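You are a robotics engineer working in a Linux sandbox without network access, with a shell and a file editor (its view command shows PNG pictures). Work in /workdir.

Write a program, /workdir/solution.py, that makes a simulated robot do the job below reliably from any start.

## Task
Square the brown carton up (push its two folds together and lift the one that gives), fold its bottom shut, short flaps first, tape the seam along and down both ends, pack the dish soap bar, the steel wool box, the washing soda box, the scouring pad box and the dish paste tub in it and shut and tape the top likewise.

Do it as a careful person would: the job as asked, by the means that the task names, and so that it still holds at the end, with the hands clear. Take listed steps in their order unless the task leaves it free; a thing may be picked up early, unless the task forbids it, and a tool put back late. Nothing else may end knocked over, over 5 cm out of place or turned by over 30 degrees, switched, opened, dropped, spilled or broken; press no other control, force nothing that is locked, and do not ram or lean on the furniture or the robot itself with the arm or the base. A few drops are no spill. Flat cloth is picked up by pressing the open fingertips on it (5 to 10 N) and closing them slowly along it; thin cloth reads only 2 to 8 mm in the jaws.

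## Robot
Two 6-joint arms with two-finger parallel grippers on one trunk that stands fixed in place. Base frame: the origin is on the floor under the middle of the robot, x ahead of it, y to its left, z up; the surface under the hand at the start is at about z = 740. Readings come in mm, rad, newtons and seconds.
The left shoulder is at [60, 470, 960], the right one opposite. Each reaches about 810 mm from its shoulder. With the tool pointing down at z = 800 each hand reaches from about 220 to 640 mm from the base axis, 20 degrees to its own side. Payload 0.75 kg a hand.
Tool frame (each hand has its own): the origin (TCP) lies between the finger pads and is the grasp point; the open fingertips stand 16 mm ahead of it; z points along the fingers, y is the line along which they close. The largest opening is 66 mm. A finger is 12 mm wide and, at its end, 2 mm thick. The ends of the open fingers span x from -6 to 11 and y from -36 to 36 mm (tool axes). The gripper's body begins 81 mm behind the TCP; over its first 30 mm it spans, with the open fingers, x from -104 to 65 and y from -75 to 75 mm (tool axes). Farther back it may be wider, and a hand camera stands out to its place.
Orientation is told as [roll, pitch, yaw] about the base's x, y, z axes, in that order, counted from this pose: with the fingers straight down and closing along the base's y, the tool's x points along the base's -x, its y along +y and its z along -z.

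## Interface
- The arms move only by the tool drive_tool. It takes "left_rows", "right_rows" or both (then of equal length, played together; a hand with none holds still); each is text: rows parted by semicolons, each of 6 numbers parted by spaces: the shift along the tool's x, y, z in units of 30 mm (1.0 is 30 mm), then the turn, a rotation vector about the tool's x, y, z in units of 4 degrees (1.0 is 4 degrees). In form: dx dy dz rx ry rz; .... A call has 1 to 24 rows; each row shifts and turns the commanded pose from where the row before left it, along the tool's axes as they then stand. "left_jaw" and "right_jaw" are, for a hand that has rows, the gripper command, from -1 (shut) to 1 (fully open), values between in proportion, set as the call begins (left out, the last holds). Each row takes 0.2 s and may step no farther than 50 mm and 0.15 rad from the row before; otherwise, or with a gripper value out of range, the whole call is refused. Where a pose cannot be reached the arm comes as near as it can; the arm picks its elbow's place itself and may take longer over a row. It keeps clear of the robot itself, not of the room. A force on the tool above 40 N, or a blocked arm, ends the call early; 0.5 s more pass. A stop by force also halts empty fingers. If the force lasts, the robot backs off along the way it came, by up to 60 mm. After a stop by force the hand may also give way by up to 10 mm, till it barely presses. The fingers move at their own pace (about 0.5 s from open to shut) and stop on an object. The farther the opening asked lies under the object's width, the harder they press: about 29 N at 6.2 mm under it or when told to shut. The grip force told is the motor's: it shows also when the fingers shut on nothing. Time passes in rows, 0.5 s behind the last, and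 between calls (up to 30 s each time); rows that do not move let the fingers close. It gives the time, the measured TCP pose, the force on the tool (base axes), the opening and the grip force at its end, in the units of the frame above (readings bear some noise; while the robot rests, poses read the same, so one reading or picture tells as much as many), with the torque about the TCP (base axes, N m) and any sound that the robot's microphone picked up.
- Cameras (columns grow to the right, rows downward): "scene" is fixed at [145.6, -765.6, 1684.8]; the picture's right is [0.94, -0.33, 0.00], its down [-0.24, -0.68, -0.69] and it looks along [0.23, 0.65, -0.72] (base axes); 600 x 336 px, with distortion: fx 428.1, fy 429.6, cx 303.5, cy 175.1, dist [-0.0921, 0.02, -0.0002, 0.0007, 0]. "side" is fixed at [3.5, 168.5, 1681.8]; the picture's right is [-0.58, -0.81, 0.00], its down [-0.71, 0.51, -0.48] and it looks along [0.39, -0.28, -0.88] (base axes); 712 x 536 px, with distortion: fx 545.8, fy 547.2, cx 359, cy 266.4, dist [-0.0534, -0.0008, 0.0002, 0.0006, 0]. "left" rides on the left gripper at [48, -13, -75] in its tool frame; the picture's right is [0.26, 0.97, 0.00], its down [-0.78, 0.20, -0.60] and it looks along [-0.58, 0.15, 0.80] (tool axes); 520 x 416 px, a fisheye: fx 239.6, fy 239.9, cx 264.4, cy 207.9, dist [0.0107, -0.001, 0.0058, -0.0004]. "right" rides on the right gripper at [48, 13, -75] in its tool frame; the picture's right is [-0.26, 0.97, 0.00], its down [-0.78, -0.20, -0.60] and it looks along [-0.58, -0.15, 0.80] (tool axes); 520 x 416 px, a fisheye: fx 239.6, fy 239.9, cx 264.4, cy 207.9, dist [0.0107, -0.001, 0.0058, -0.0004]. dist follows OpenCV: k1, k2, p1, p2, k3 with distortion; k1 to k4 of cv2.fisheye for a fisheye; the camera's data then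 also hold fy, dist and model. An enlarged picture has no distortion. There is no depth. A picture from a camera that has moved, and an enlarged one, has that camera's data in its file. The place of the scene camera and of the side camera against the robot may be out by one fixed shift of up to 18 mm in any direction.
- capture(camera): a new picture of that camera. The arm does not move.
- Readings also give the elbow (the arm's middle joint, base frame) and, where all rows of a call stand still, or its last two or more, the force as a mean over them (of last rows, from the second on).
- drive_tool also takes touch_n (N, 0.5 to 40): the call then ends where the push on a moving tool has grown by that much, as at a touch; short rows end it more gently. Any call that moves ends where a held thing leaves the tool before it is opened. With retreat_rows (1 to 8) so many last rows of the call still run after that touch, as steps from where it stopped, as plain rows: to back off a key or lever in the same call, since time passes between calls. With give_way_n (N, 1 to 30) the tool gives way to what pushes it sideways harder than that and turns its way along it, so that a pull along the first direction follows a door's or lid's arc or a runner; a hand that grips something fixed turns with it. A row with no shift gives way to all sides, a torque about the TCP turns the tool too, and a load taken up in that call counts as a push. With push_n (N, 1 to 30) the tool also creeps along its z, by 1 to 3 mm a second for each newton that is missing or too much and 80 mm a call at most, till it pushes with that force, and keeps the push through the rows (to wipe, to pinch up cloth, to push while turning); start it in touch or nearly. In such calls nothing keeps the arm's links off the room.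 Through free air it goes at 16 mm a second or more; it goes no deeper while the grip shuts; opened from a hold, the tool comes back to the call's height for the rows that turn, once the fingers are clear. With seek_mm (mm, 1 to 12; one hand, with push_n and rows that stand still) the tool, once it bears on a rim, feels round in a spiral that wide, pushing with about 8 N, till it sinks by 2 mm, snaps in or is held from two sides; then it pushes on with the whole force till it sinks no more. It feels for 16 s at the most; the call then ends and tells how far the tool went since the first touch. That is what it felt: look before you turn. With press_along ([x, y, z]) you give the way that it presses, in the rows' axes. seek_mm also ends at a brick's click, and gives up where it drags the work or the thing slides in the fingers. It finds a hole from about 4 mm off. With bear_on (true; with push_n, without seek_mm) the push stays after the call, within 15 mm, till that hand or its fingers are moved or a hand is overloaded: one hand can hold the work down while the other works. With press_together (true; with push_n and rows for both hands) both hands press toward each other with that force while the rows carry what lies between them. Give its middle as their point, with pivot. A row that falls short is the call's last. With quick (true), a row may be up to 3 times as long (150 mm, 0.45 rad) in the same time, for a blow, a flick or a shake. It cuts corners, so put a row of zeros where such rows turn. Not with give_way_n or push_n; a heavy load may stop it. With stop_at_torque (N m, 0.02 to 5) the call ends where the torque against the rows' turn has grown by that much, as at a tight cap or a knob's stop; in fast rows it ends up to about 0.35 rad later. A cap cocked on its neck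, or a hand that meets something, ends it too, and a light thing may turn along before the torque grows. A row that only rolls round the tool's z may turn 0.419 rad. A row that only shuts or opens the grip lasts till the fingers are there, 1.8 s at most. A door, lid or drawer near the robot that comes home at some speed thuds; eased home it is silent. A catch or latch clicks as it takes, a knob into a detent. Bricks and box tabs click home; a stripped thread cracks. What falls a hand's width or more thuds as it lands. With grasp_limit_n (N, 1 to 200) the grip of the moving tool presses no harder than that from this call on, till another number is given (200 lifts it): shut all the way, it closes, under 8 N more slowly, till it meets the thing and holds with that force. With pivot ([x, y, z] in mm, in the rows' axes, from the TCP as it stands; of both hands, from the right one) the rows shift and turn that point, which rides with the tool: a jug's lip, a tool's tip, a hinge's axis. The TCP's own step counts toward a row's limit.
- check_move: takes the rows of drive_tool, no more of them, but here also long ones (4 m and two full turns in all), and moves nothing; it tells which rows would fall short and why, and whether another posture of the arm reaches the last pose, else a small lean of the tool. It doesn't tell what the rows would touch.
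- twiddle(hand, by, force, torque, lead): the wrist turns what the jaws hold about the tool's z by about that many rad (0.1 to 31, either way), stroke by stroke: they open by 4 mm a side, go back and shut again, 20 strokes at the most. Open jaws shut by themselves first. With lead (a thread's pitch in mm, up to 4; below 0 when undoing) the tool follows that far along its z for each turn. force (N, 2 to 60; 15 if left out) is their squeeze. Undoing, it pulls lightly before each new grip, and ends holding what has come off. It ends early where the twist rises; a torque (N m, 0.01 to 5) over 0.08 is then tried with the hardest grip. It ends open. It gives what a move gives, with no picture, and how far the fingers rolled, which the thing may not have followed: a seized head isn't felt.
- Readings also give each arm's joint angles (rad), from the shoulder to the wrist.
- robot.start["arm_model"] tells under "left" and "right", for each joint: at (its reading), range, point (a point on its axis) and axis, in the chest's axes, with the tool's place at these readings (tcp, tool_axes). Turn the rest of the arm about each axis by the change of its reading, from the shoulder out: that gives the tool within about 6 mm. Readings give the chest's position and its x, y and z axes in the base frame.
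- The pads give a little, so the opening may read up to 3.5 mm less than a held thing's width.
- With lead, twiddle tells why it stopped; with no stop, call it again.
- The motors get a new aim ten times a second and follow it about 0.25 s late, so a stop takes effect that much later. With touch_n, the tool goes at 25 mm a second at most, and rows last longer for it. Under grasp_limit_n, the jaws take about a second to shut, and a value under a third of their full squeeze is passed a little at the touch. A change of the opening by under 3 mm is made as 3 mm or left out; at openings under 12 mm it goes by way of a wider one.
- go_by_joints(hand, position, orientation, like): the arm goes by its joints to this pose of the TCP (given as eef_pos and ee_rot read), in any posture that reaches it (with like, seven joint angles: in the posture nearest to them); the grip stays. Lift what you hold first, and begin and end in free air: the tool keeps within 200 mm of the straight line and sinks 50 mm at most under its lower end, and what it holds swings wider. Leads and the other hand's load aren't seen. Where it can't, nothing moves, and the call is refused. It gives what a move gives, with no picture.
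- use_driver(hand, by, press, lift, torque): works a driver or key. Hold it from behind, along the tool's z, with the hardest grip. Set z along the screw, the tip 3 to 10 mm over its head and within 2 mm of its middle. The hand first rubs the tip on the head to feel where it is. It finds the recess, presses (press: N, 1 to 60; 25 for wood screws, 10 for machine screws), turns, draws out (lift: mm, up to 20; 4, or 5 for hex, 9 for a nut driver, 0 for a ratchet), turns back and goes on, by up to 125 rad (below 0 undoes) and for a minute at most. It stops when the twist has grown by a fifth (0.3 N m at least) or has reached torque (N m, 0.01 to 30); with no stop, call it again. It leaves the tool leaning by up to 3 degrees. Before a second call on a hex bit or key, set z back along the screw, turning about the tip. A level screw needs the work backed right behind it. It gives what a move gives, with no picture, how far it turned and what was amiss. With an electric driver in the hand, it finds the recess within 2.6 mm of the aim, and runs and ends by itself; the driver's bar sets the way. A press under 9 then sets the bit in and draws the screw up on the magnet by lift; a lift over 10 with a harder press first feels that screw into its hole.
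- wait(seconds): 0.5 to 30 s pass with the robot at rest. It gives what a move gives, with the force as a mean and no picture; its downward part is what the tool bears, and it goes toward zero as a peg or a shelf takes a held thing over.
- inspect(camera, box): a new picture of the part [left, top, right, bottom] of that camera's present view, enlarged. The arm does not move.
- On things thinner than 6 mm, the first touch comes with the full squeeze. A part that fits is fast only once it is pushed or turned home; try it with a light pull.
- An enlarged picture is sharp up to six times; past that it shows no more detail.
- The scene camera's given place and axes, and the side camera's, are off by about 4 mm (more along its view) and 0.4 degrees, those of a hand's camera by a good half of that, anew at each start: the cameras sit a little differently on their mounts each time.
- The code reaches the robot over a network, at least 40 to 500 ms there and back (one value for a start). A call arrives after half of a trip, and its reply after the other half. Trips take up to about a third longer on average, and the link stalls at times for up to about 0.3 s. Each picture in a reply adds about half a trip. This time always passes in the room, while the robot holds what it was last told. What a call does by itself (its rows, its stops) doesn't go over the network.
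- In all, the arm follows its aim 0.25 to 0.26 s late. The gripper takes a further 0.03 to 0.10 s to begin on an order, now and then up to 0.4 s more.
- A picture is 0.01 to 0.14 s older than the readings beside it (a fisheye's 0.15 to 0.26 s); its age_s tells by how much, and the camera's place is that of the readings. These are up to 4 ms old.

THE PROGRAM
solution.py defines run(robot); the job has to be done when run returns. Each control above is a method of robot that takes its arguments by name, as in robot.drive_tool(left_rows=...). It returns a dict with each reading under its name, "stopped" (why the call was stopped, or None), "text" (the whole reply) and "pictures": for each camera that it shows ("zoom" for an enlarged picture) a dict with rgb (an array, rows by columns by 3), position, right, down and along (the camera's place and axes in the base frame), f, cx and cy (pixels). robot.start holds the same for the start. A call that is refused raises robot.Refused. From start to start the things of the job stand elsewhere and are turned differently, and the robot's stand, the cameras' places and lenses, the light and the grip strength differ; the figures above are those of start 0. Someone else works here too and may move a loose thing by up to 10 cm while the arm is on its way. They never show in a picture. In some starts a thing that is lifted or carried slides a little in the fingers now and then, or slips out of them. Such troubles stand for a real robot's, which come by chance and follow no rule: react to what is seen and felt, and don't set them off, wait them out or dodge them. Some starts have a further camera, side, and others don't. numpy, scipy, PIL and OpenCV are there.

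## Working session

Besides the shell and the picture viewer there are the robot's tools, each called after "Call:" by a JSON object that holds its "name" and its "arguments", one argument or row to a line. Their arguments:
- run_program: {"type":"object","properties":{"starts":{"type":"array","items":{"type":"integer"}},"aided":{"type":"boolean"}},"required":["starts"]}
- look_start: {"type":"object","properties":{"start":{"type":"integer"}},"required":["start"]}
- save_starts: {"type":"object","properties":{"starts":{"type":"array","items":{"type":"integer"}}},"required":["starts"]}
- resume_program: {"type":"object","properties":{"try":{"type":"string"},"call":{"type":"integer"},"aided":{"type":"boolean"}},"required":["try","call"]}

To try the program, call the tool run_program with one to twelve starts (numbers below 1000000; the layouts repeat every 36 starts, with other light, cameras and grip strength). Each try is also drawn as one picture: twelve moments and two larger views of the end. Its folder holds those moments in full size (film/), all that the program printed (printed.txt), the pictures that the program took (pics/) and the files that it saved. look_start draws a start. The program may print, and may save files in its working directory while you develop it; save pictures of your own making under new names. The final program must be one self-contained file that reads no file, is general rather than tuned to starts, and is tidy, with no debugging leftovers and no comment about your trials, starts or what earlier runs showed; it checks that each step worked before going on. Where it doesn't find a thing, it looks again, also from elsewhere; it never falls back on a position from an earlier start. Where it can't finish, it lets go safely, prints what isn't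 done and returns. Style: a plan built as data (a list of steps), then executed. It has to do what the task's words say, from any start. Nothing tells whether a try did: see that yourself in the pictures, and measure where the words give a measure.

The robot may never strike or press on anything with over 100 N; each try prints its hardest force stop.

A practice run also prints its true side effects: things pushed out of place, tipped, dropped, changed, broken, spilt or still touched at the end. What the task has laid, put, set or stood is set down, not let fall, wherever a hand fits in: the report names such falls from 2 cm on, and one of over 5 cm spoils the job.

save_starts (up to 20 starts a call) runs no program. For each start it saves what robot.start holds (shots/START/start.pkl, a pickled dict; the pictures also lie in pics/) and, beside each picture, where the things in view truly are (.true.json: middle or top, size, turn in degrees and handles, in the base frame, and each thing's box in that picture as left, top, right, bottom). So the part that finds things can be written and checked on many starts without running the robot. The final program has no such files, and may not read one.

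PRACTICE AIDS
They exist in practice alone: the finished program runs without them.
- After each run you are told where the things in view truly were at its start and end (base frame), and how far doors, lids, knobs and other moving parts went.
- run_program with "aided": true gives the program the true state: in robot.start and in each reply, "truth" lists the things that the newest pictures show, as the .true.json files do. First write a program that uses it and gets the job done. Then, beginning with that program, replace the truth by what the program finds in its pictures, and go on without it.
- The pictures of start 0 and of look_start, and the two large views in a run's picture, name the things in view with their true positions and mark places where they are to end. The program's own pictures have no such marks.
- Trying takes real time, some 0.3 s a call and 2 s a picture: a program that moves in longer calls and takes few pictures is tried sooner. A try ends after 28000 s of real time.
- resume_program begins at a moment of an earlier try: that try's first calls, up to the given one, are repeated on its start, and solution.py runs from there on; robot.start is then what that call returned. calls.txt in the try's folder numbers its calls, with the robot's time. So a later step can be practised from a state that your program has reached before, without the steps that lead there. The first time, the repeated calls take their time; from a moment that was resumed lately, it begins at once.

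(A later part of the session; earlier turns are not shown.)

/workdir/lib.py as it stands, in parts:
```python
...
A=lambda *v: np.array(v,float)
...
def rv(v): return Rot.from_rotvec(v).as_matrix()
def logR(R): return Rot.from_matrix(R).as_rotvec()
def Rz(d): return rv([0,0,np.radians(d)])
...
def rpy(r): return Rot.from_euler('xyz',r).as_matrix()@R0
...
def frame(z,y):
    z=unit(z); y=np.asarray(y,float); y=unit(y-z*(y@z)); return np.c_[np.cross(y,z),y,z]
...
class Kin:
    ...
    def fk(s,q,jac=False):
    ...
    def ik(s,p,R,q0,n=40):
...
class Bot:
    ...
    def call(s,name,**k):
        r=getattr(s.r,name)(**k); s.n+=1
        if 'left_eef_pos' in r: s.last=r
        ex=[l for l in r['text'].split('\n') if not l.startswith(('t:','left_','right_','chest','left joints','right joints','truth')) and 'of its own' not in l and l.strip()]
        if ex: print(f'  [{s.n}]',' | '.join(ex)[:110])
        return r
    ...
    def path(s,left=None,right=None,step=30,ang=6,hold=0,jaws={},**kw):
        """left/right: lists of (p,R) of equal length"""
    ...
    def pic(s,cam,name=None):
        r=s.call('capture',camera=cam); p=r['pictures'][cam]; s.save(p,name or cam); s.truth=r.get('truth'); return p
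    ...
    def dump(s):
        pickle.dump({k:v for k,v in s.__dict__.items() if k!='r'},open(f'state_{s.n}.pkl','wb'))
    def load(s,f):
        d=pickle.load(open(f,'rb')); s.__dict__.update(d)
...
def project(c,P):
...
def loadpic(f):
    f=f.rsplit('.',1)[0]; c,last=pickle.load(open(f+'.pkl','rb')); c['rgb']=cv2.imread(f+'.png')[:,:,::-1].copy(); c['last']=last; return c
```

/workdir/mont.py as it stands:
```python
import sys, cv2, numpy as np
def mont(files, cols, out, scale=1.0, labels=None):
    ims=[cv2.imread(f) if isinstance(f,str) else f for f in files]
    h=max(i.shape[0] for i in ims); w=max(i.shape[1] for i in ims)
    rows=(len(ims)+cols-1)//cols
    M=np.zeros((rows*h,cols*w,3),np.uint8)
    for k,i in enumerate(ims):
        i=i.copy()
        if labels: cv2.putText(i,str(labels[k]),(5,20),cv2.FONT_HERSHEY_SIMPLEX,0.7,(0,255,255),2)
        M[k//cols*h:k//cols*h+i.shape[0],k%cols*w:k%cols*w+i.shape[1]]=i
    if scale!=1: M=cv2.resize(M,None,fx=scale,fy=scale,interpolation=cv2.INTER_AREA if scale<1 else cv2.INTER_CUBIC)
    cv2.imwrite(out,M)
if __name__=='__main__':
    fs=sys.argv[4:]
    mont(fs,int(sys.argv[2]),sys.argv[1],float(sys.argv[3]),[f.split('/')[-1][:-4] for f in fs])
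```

Call:
{"name": "run_program", "arguments": {
  "starts": [20],
  "aided": true
}}

```text
start 20: the program ran to its end; ended at 41 s after 20 calls; force stops 0; side effects: ct box left is still touched; picture: runs/008_start20/film.png
truly, at the start (base frame, mm): brown carton middle [441.0, 70.0, 742.0], turned -90.0 degrees; dish soap bar middle [344.0, -255.0, 755.0], turned -88.0 degrees; brown carton inside top [396.0, 70.0, 813.0], turned -90.0 degrees; steel wool box middle [425.0, -255.0, 760.0], turned -92.0 degrees; washing soda box middle [506.0, -255.0, 758.0], turned -89.0 degrees; scouring pad box middle [587.0, -255.0, 759.0], turned -91.0 degrees; dish paste tub middle [650.0, -343.0, 759.0], turned -104.0 degrees; brown carton left wall middle [441.0, 100.0, 748.0], turned to 2.0 degrees (shut 90.0, open 0.0); brown carton left bottom flap middle [359.0, 100.0, 748.0], turned to 0.0 degrees (shut 90.0, open 0.0); folded blue t-shirt middle [461.0, -424.0, 770.0], turned -89.0 degrees; brown carton front bottom flap middle [355.0, 70.0, 742.0], turned to 0.0 degrees (shut 90.0, open 0.0); folded cream t-shirt middle [467.0, -419.0, 750.0], turned -91.0 degrees; brown carton left top flap middle [523.0, 100.0, 748.0], turned to 0.0 degrees (shut 90.0, open 0.0); brown carton front top flap middle [527.0, 70.0, 742.0], turned to 0.0 degrees (shut 90.0, open 0.0); brown carton back wall middle [441.0, -70.0, 751.0], turned to 178.0 degrees (shut 90.0, open 0.0); brown carton back bottom flap middle [355.0, -70.0, 751.0], turned to 0.0 degrees (shut 90.0, open 0.0)
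truly, at the end (base frame, mm): brown carton middle [440.0, 66.0, 742.0], turned -89.0 degrees; dish soap bar middle [344.0, -255.0, 755.0], turned -88.0 degrees; brown carton inside top [395.0, 65.0, 813.0], turned -89.0 degrees; steel wool box middle [425.0, -255.0, 760.0], turned -92.0 degrees; washing soda box middle [506.0, -255.0, 758.0], turned -89.0 degrees; scouring pad box middle [587.0, -255.0, 759.0], turned -91.0 degrees; dish paste tub middle [650.0, -343.0, 759.0], turned -104.0 degrees; brown carton left wall middle [439.0, 96.0, 748.0], turned to 2.0 degrees (shut 90.0, open 0.0); brown carton left top flap middle [522.0, 98.0, 748.0], turned to 0.0 degrees (shut 90.0, open 0.0); brown carton left bottom flap middle [357.0, 95.0, 748.0], turned to 0.0 degrees (shut 90.0, open 0.0); brown carton front top flap middle [526.0, 67.0, 742.0], turned to 0.0 degrees (shut 90.0, open 0.0); brown carton front bottom flap middle [353.0, 65.0, 742.0], turned to 0.0 degrees (shut 90.0, open 0.0); brown carton right wall middle [442.0, -104.0, 744.0], turned to 2.0 degrees (shut 90.0, open 0.0); brown carton back wall middle [442.0, -74.0, 751.0], turned to 178.0 degrees (shut 90.0, open 0.0); brown carton right bottom flap middle [360.0, -105.0, 744.0], turned to -0.0 degrees (shut 90.0, open 0.0); brown carton right top flap middle [525.0, -103.0, 744.0], turned to -0.0 degrees (shut 90.0, open 0.0)
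truly, parts that move: brown carton left wall turns from 90 (shut) to 0 (open) degrees: 2 at the start, 2 to 2 on the way, 2 at the end; brown carton left bottom flap turns from 90 (shut) to 0 (open) degrees: 0 at the start, 0 to 0 on the way, 0 at the end; brown carton front bottom flap turns from 90 (shut) to 0 (open) degrees: 0 at the start, 0 to 0 on the way, 0 at the end; brown carton left top flap turns from 90 (shut) to 0 (open) degrees: 0 at the start, 0 to 0 on the way, 0 at the end; brown carton front top flap turns from 90 (shut) to 0 (open) degrees: 0 at the start, 0 to 0 on the way, 0 at the end; brown carton back wall turns from 90 (shut) to 0 (open) degrees: 178 at the start, 178 to 178 on the way, 178 at the end; brown carton back bottom flap turns from 90 (shut) to 0 (open) degrees: 0 at the start, 0 to 0 on the way, 0 at the end; brown carton right wall turns from 90 (shut) to 0 (open) degrees: 2 at the start, 2 to 2 on the way, 2 at the end
 force on the tool changed by as much as was asked; the commanded pose now l
#2 stop l p[441.9 191.8 761.2] dp[ 0.9 -3.2  0. ] dr[-0.8 -0.   0.2] F[-2.1  1.7  1.3] w49.8 g0.0
  [3] stopped in row 13 (right hand): the force on the tool changed by as much as was asked; the commanded pose now 
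#3 stop r p[ 445.2 -187.5  757.5] dp[ 4.2 -0.5  0. ] dr[ 0.2 -1.   0. ] F[-1.8 -0.7  1.2] w50.1 g0.0
    Kw=178 Kb=0 Fb=0 Lb=0 Rb=-0 Kt=0 Lt=0 Lw=2 Rw=2 carton[441.0, 70.0, 742.0] yaw-90.0 tilt0
#5  l p[443.  178.5 765. ] dp[2.  0.5 3.8] dr[-0.8 -0.7  0. ] F[-6.7  5.7  2.7] w50.1 g0.0
#5  r p[ 447.3 -177.6  760.5] dp[ 6.3 -3.6  5. ] dr[ 0.4 -1.3 -0. ] F[-5.9 -6.6  2.5] w50.1 g0.3
    Kw=178 Fb=0 Lb=0 Rb=-0 Kt=0 Ft=0 Lt=0 Lw=2 Rw=2 carton[441.0, 69.0, 742.0] yaw-90.0 tilt0
#7 20 l p[442.9 177.3 765.1] dp[ 1.9 -0.7  3.9] dr[-0.8 -0.8 -0.1] F[-4.5  3.5  2.4] w50.1 g0.1
#7 20 r p[ 440.1 -168.5  783.7] dp[ -0.9  -6.9 -14.9] dr[-0.9  0.6 -0.1] F[-0.7 -0.1 -4.4] w50.1 g0.0
    Kw=178 Kb=0 Lb=0 Rb=-0 Kt=0 Ft=0 Lt=0 Lw=2 Rw=2 carton[440.0, 68.0, 742.0] yaw-89.0 tilt0
#9 45 l p[443.2 176.9 765.2] dp[ 2.2 -1.1  4. ] dr[-0.8 -0.8 -0.1] F[-4.8  2.   1.7] w50.1 g0.0
#9 45 r p[ 441.4 -135.6  830.1] dp[  0.4  -6.6 -14.5] dr[-0.9  0.4 -0. ] F[-0.9 -1.1 -3. ] w50.1 g0.1
    Kw=178 Kb=0 Lb=0 Rb=-0 Kt=0 Ft=0 Lt=0 Lw=2 Rw=2 carton[440.0, 68.0, 742.0] yaw-89.0 tilt0
#11 90 l p[443.3 176.3 765. ] dp[ 2.3 -1.7  3.8] dr[-0.8 -0.8 -0.1] F[-3.5  3.   1.7] w50.1 g0.1
#11 90 r p[444.6 -33.9 885. ] dp[ 3.6 -3.9  3.5] dr[ 0.2 -1.4 -0.1] F[ -9.  -10.5  -1.1] w50.1 g0.0
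    Kw=178 Kb=0 Fb=0 Lb=0 Kt=0 Ft=0 Lt=0 Lw=2 Rw=2 carton[440.0, 67.0, 742.0] yaw-89.0 tilt0
IKWARN #13 right minq5 1.36 err 44 dq 0.19 q [0.9, 1.12, 0.33, 0.09, 1.53, -0.67]
  [13] right hand out of reach, approached as far as the arm can: row 8 (row 8: joint 2 at its end (1 is at the shoul
#13 120 l p[443.3 176.1 764.9] dp[ 2.3 -1.9  3.7] dr[-0.8 -0.8 -0.1] F[-3.2  2.3  1.7] w50.1 g0.0
#13 120 r p[445.5  16.7 877.4] dp[  4.5 -23.3  12.8] dr[ 0.2 -1.5 -0.1] F[-2.8 -5.   1.6] w50.1 g0.1
    Kw=178 Kb=0 Fb=0 Lb=0 Kt=0 Ft=0 Lt=0 Lw=2 Rw=2 carton[440.0, 67.0, 742.0] yaw-89.0 tilt0
IKWARN #15 right minq5 1.21 err 43 dq 0.17 q [0.78, 0.75, 1.08, 0.11, 1.21, -0.82]
    Kw=178 Kb=0 Lb=0 Rb=-0 Kt=0 Ft=0 Lt=0 Lw=2 Rw=2 carton[440.0, 67.0, 742.0] yaw-89.0 tilt0
    Kw=178 Fb=0 Lb=0 Rb=-0 Kt=0 Ft=0 Lt=0 Lw=2 Rw=2 carton[440.0, 67.0, 742.0] yaw-89.0 tilt0
    Kw=178 Kb=0 Fb=0 Lb=0 Rb=-0 Ft=0 Lt=0 Lw=2 Rw=2 carton[440.0, 66.0, 742.0] yaw-89.0 tilt0
```

```bash
cd /workdir; python3 - <<'E'
from lib import *
from mont import mont
ims=[]
for n in('004','006','008'):
    c=loadpic(f'runs/008_start20/{n}_zside.png'); im=c['rgb'][:,:,::-1].copy()
    im=cv2.resize(im,None,fx=3,fy=3,interpolation=cv2.INTER_CUBIC)
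    for h in('left','right'):
        p=np.array(c['last'][h+'_eef_pos']); R=rpy(c['last'][h+'_ee_rot'])
        for sy in(-25,25):
            for sx in(-6,6):
                uv=project(c,p+R@A(sx,sy,16))*3+1; cv2.circle(im,tuple(uv.astype(int)),3,(0,255,255),-1)
    for P in([390.5,-170,752],[491.5,-170,752],[562,-170,752],[320,-170,752]):
        uv=project(c,A(*P))*3+1; cv2.circle(im,tuple(uv.astype(int)),3,(255,0,255),-1)
    ims.append(im[300:800,350:1250])
mont(ims,2,'v/a.png')
E
```

```text
(no output)
```

View /workdir/v/a.png

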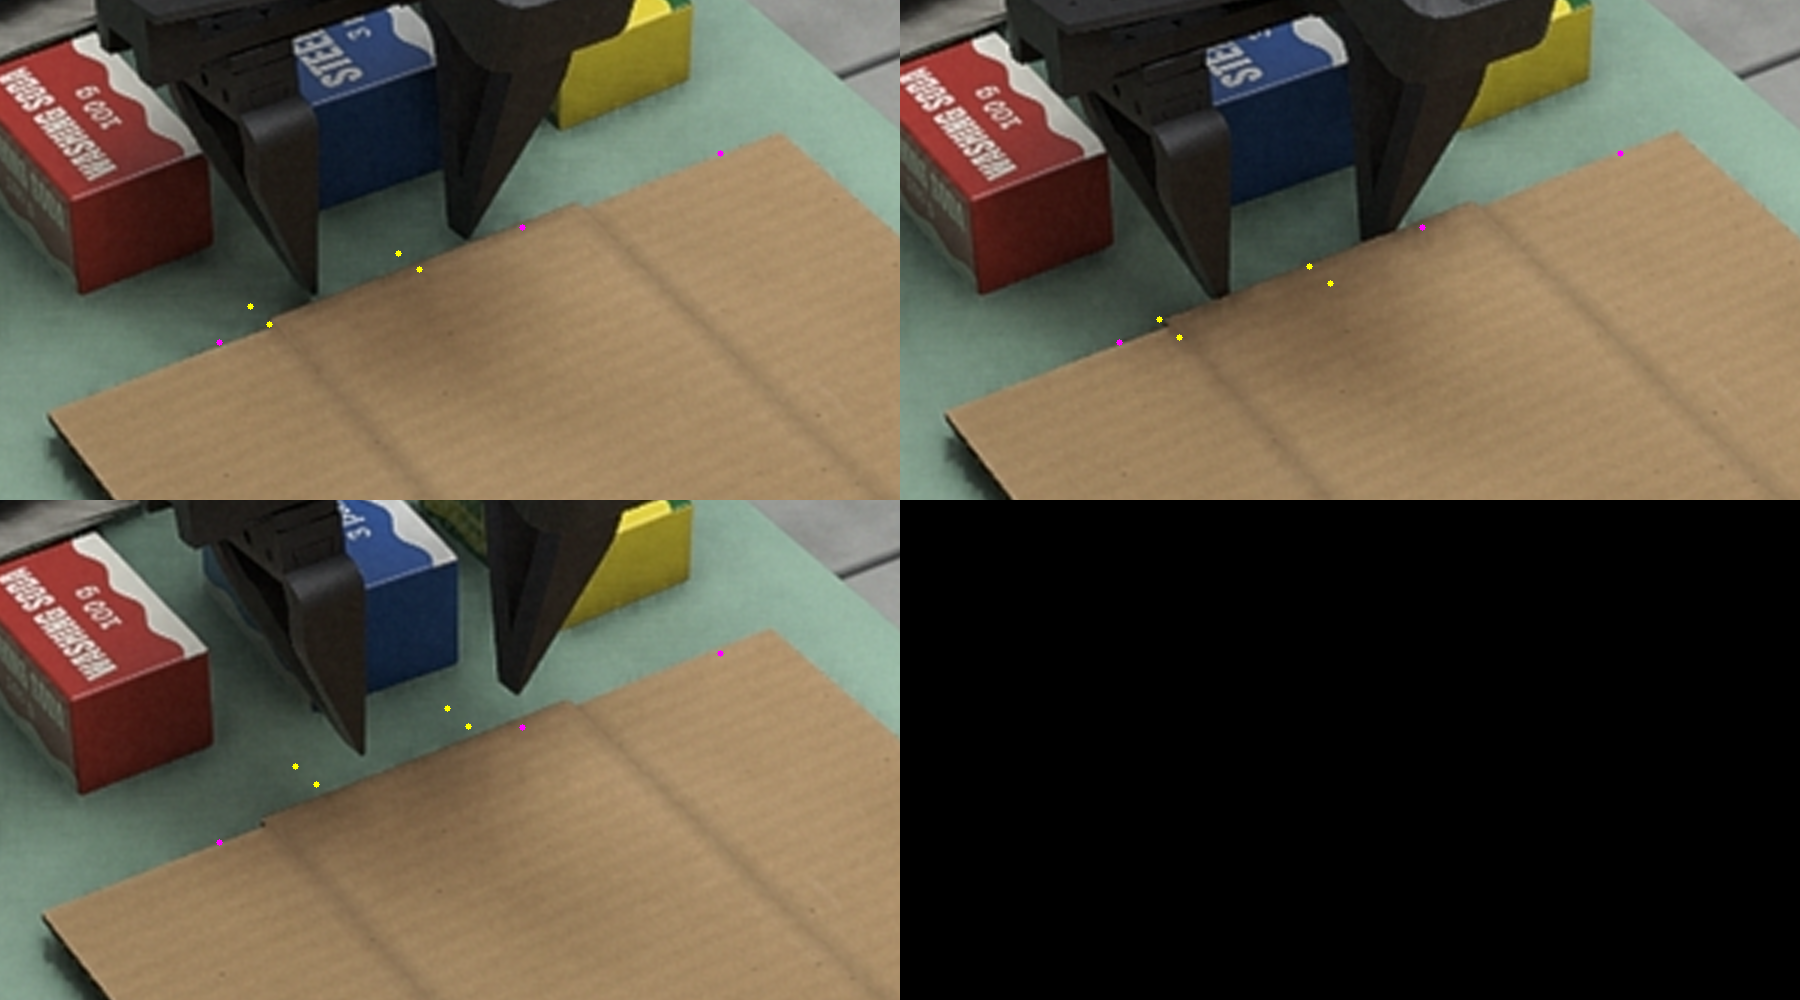

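```bash
cd /workdir; cat > solution.py <<'E'
import sys; sys.path.insert(0,'/workdir')
from lib import *
def run(robot):
    b=Bot(robot); rng=np.random.default_rng(1)
    def ok(h,p,R):
        q=b.q(h); p0,Ra=b.cmd[h]; v=logR(Ra.T@R)
        for t in np.linspace(0,1,12):
            q1,e=b.kin[h].ik(p0+(p-p0)*t,Ra@rv(v*t),q)
            if e>0.5 or q1[4]<0.3 or abs(q1[3])>1.9 or abs(q1[5])>2.7 or q1[2]<0.3: return False
            q=q1
        return True
    for i in range(26):
        T={}
        for h,sg in(('left',1),('right',-1)):
            while True:
                p=A(rng.uniform(330,560),rng.uniform(100,260) if sg>0 else rng.uniform(-380,-170),rng.uniform(880,1020))
                R=frame([rng.uniform(-0.1,0.7),-sg*rng.uniform(-0.2,0.7),-1],[0,1,0])@Rz(rng.uniform(-60,60))
                if ok(h,p,R): break
            T[h]=[(p,R)]
        b.path(**T,hold=1)
        b.pic('left'); b.pic('right')
        if i%3==0:
            for k in range(3):
                d=rng.normal(size=3)*5
                b.path(**{h:[(b.cmd[h][0]+d,None)] for h in T},hold=1)
    b.dump()
E
```

```text
(no output)
```

Call:
{"name": "run_program", "arguments": {
  "starts": [20,17]
}}

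```text
start 20: the program ran to its end; ended at 111 s after 105 calls; force stops 0; side effects: none; picture: runs/009_start20/film.png
truly, at the start (base frame, mm): brown carton middle [441.0, 70.0, 742.0], turned -90.0 degrees; dish soap bar middle [344.0, -255.0, 755.0], turned -88.0 degrees; brown carton inside top [396.0, 70.0, 813.0], turned -90.0 degrees; steel wool box middle [425.0, -255.0, 760.0], turned -92.0 degrees; washing soda box middle [506.0, -255.0, 758.0], turned -89.0 degrees; scouring pad box middle [587.0, -255.0, 759.0], turned -91.0 degrees; dish paste tub middle [650.0, -343.0, 759.0], turned -104.0 degrees; brown carton left wall middle [441.0, 100.0, 748.0], turned to 2.0 degrees (shut 90.0, open 0.0); brown carton left bottom flap middle [359.0, 100.0, 748.0], turned to 0.0 degrees (shut 90.0, open 0.0); folded blue t-shirt middle [461.0, -424.0, 770.0], turned -89.0 degrees; brown carton front bottom flap middle [355.0, 70.0, 742.0], turned to 0.0 degrees (shut 90.0, open 0.0); folded cream t-shirt middle [467.0, -419.0, 750.0], turned -91.0 degrees; brown carton left top flap middle [523.0, 100.0, 748.0], turned to 0.0 degrees (shut 90.0, open 0.0); brown carton front top flap middle [527.0, 70.0, 742.0], turned to 0.0 degrees (shut 90.0, open 0.0); brown carton back wall middle [441.0, -70.0, 751.0], turned to 178.0 degrees (shut 90.0, open 0.0); brown carton back bottom flap middle [355.0, -70.0, 751.0], turned to 0.0 degrees (shut 90.0, open 0.0)
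truly, at the end (base frame, mm): brown carton middle [441.0, 70.0, 742.0], turned -90.0 degrees; dish soap bar middle [344.0, -255.0, 755.0], turned -88.0 degrees; brown carton inside top [396.0, 70.0, 813.0], turned -90.0 degrees; steel wool box middle [425.0, -255.0, 760.0], turned -92.0 degrees; washing soda box middle [506.0, -255.0, 758.0], turned -89.0 degrees; scouring pad box middle [587.0, -255.0, 759.0], turned -91.0 degrees; dish paste tub middle [650.0, -343.0, 759.0], turned -104.0 degrees; brown carton left top flap middle [523.0, 100.0, 748.0], turned to 0.0 degrees (shut 90.0, open 0.0); brown carton front top flap middle [527.0, 70.0, 742.0], turned to 0.0 degrees (shut 90.0, open 0.0); brown carton left wall middle [441.0, 100.0, 748.0], turned to 2.0 degrees (shut 90.0, open 0.0); red tape gun middle [661.0, -21.0, 769.0], turned 90.0 degrees; folded blue t-shirt middle [461.0, -424.0, 770.0], turned -89.0 degrees; brown carton left bottom flap middle [359.0, 100.0, 748.0], turned to 0.0 degrees (shut 90.0, open 0.0); folded cream t-shirt middle [467.0, -419.0, 750.0], turned -91.0 degrees; brown carton back top flap middle [527.0, -70.0, 751.0], turned to 0.0 degrees (shut 90.0, open 0.0); brown carton right bottom flap middle [359.0, -100.0, 744.0], turned to -0.0 degrees (shut 90.0, open 0.0)
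truly, parts that move: brown carton left wall turns from 90 (shut) to 0 (open) degrees: 2 at the start, 2 to 2 on the way, 2 at the end; brown carton left bottom flap turns from 90 (shut) to 0 (open) degrees: 0 at the start, 0 to 0 on the way, 0 at the end; brown carton front bottom flap turns from 90 (shut) to 0 (open) degrees: 0 at the start, 0 to 0 on the way, 0 at the end; brown carton left top flap turns from 90 (shut) to 0 (open) degrees: 0 at the start, 0 to 0 on the way, 0 at the end; brown carton front top flap turns from 90 (shut) to 0 (open) degrees: 0 at the start, 0 to 0 on the way, 0 at the end; brown carton back wall turns from 90 (shut) to 0 (open) degrees: 178 at the start, 178 to 178 on the way, 178 at the end; brown carton back bottom flap turns from 90 (shut) to 0 (open) degrees: 0 at the start, 0 to 0 on the way, 0 at the end; brown carton right wall turns from 90 (shut) to 0 (open) degrees: 2 at the start, 2 to 2 on the way, 2 at the end
  [2] taken
  [3] taken
  [8] taken
  [9] taken
  [11] taken
  [12] taken
  [14] taken
  [15] taken
  [20] taken
  [21] taken
  [23] taken
  [24] taken
  [26] taken
  [27] taken
  [32] taken
  [33] taken
  [35] taken
  [36] taken
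  [38] taken
  [39] taken
  [44] taken
  [45] taken
  [47] taken
  [48] taken
  [50] taken
  [51] taken
  [56] taken
  [57] taken
  [59] taken
  [60] taken
  [62] taken
  [63] taken
  [68] taken
  [69] taken
  [71] taken
  [72] taken
  [74] taken
  [75] taken
  [80] taken
  [81] taken
  [83] taken
  [84] taken
  [86] taken
  [87] taken
  [92] taken
  [93] taken
  [95] taken
  [96] taken
  [98] taken
  [99] taken
  [104] taken
  [105] taken

start 17: the program ran to its end; ended at 120 s after 105 calls; force stops 0; side effects: none; picture: runs/009_start17/film.png
truly, at the start (base frame, mm): brown carton middle [441.0, 70.0, 742.0], turned -90.0 degrees; dish soap bar middle [337.0, -246.0, 755.0], turned -16.0 degrees; brown carton inside top [396.0, 70.0, 813.0], turned -90.0 degrees; steel wool box middle [502.0, -214.0, 760.0], turned 159.0 degrees; washing soda box middle [674.0, -329.0, 758.0], turned 170.0 degrees; scouring pad box middle [587.0, -255.0, 759.0], turned -91.0 degrees; dish paste tub middle [706.0, -243.0, 759.0], turned -161.0 degrees; brown carton left bottom flap middle [359.0, 100.0, 748.0], turned to 0.0 degrees (shut 90.0, open 0.0); brown carton front bottom flap middle [355.0, 70.0, 742.0], turned to 0.0 degrees (shut 90.0, open 0.0); brown carton right bottom flap middle [359.0, -100.0, 744.0], turned to -0.0 degrees (shut 90.0, open 0.0); brown carton back bottom flap middle [355.0, -70.0, 751.0], turned to 0.0 degrees (shut 90.0, open 0.0); brown carton right wall middle [441.0, -100.0, 744.0], turned to 2.0 degrees (shut 90.0, open 0.0); brown carton left wall middle [441.0, 100.0, 748.0], turned to 2.0 degrees (shut 90.0, open 0.0); folded blue t-shirt middle [461.0, -424.0, 770.0], turned -89.0 degrees; brown carton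 back wall middle [441.0, -70.0, 751.0], turned to 178.0 degrees (shut 90.0, open 0.0); folded cream t-shirt middle [467.0, -418.0, 750.0], turned -91.0 degrees
truly, at the end (base frame, mm): brown carton middle [441.0, 70.0, 742.0], turned -90.0 degrees; dish soap bar middle [337.0, -246.0, 755.0], turned -16.0 degrees; brown carton inside top [396.0, 70.0, 813.0], turned -90.0 degrees; steel wool box middle [502.0, -214.0, 760.0], turned 159.0 degrees; washing soda box middle [674.0, -329.0, 758.0], turned 170.0 degrees; scouring pad box middle [587.0, -255.0, 759.0], turned -91.0 degrees; dish paste tub middle [706.0, -243.0, 759.0], turned -161.0 degrees; brown carton left top flap middle [523.0, 100.0, 748.0], turned to 0.0 degrees (shut 90.0, open 0.0); brown carton front top flap middle [527.0, 70.0, 742.0], turned to 0.0 degrees (shut 90.0, open 0.0); brown carton left wall middle [441.0, 100.0, 748.0], turned to 2.0 degrees (shut 90.0, open 0.0); red tape gun middle [661.0, -21.0, 769.0], turned 90.0 degrees; folded blue t-shirt middle [461.0, -424.0, 770.0], turned -89.0 degrees; brown carton left bottom flap middle [359.0, 100.0, 748.0], turned to 0.0 degrees (shut 90.0, open 0.0); folded cream t-shirt middle [467.0, -418.0, 750.0], turned -91.0 degrees; brown carton back top flap middle [527.0, -70.0, 751.0], turned to 0.0 degrees (shut 90.0, open 0.0); brown carton right bottom flap middle [359.0, -100.0, 744.0], turned to -0.0 degrees (shut 90.0, open 0.0)
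truly, parts that move: brown carton left bottom flap turns from 90 (shut) to 0 (open) degrees: 0 at the start, 0 to 0 on the way, 0 at the end; brown carton front bottom flap turns from 90 (shut) to 0 (open) degrees: 0 at the start, 0 to 0 on the way, 0 at the end; brown carton right bottom flap turns from 90 (shut) to 0 (open) degrees: -0 at the start, -0 to -0 on the way, -0 at the end; brown carton back bottom flap turns from 90 (shut) to 0 (open) degrees: 0 at the start, 0 to 0 on the way, 0 at the end; brown carton right wall turns from 90 (shut) to 0 (open) degrees: 2 at the start, 2 to 2 on the way, 2 at the end; brown carton left wall turns from 90 (shut) to 0 (open) degrees: 2 at the start, 2 to 2 on the way, 2 at the end; brown carton back wall turns from 90 (shut) to 0 (open) degrees: 178 at the start, 178 to 178 on the way, 178 at the end; brown carton left top flap turns from 90 (shut) to 0 (open) degrees: 0 at the start, 0 to 0 on the way, 0 at the end
  [2] taken
  [3] taken
  [8] taken
  [9] taken
  [11] taken
  [12] taken
  [14] taken
  [15] taken
  [20] taken
  [21] taken
  [23] taken
  [24] taken
  [26] taken
  [27] taken
  [32] taken
  [33] taken
  [35] taken
  [36] taken
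  [38] taken
  [39] taken
  [44] taken
  [45] taken
  [47] taken
  [48] taken
  [50] taken
  [51] taken
  [56] taken
  [57] taken
  [59] taken
  [60] taken
  [62] taken
  [63] taken
  [68] taken
  [69] taken
  [71] taken
  [72] taken
  [74] taken
  [75] taken
  [80] taken
  [81] taken
  [83] taken
  [84] taken
  [86] taken
  [87] taken
  [92] taken
  [93] taken
  [95] taken
  [96] taken
  [98] taken
  [99] taken
  [104] taken
  [105] taken
```

```bash
cd /workdir; sed -i "s/and 'of its own' not in l and/and 'of its own' not in l and l!='taken' and/" lib.py
cat > fr.py <<'E'
from lib import *
import sys
from PIL import Image, ImageDraw
def moves(run):
    f=open(run+'/moves.pkl','rb'); M=[]
    while True:
        try: M.append(pickle.load(f))
        except EOFError: return M
if __name__=='__main__':
  im=np.full((4*230,6*300,3),255,np.uint8); row=0
  for run,s in(('runs/009_start20',20),('runs/009_start17',17)):
    st=pickle.load(open(f'shots/{s}/start.pkl','rb')); M=moves(run)
    for h in('left','right'):
        K=Kin(st,h); D=[];E=[];fk=[]
        for n,seq,rd in M:
            q,(p,R),F=rd[h]
            fk.append(K.fk(q)[0]-p)
            qc=K.ik(*seq[h][-1],q)[0]; qb=K.ik(*seq[h][max(0,len(seq[h])-4)],q)[0]
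            D.append(qc-qb); E.append(K.ik(p,R,q)[0]-qc)
        D=np.array(D);E=np.array(E); print(s,h,'fk err',np.mean(fk,0),np.std(fk,0))
        for j in range(6):
            a=E[D[:,j]>0.03,j]*1000; c=E[D[:,j]<-0.03,j]*1000
            print(f'   j{j} up {a.mean():.1f}+-{a.std():.1f}  down {c.mean():.1f}+-{c.std():.1f}')
            cv2.line(im,(j*300,row*230+115),(j*300+290,row*230+115),(200,200,200)); cv2.line(im,(j*300+150,row*230),(j*300+150,row*230+220),(200,200,200))
            for d,e in zip(D[:,j],E[:,j]): cv2.circle(im,(int(j*300+150+np.clip(d*800,-140,140)),int(row*230+115-e*4000)),2,(0,0,0),-1)
        row+=1
  cv2.imwrite('v/a.png',im)
E
python3 fr.py; python3 mont.py v/b.png 4 0.9 runs/009_start20/0{02,03,08,09,11,12,14,15}_*.png
```

```text
20 left fk err [-0.1 -0.   0. ] [0.2 0.3 0.4]
   j0 up -2.3+-3.3  down 2.2+-2.6
   j1 up -15.1+-4.5  down 20.2+-5.2
   j2 up -6.3+-4.3  down 12.3+-8.8
   j3 up 5.4+-7.6  down 7.5+-5.8
   j4 up -5.9+-6.2  down 4.4+-4.9
   j5 up -5.2+-7.3  down 0.6+-9.4
20 right fk err [-0.   0.   0.1] [0.2 0.3 0.3]
   j0 up 0.4+-3.1  down 3.4+-2.7
   j1 up -11.8+-4.5  down 20.7+-7.8
   j2 up -7.0+-5.4  down 7.2+-6.5
   j3 up -0.8+-2.9  down -2.4+-6.8
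   j4 up -1.5+-4.6  down 6.7+-4.4
   j5 up 5.9+-7.1  down 6.9+-4.7
17 left fk err [-0.1 -0.1  0.1] [0.2 0.3 0.4]
   j0 up -4.9+-2.1  down 2.6+-2.4
   j1 up -9.2+-2.7  down 25.1+-8.1
   j2 up -9.2+-5.6  down 8.6+-5.7
   j3 up 6.6+-3.9  down 13.9+-5.3
   j4 up -3.0+-4.3  down 6.0+-6.0
   j5 up -8.3+-4.4  down -0.7+-4.4
17 right fk err [ 0.  -0.1  0.1] [0.3 0.3 0.3]
   j0 up -1.1+-1.7  down 1.3+-1.5
   j1 up -9.1+-3.3  down 24.1+-4.9
   j2 up -9.8+-3.9  down 7.7+-7.3
   j3 up 2.9+-4.0  down 4.3+-4.0
   j4 up -1.3+-5.2  down 6.7+-4.5
   j5 up -1.0+-6.0  down 2.5+-4.5
```

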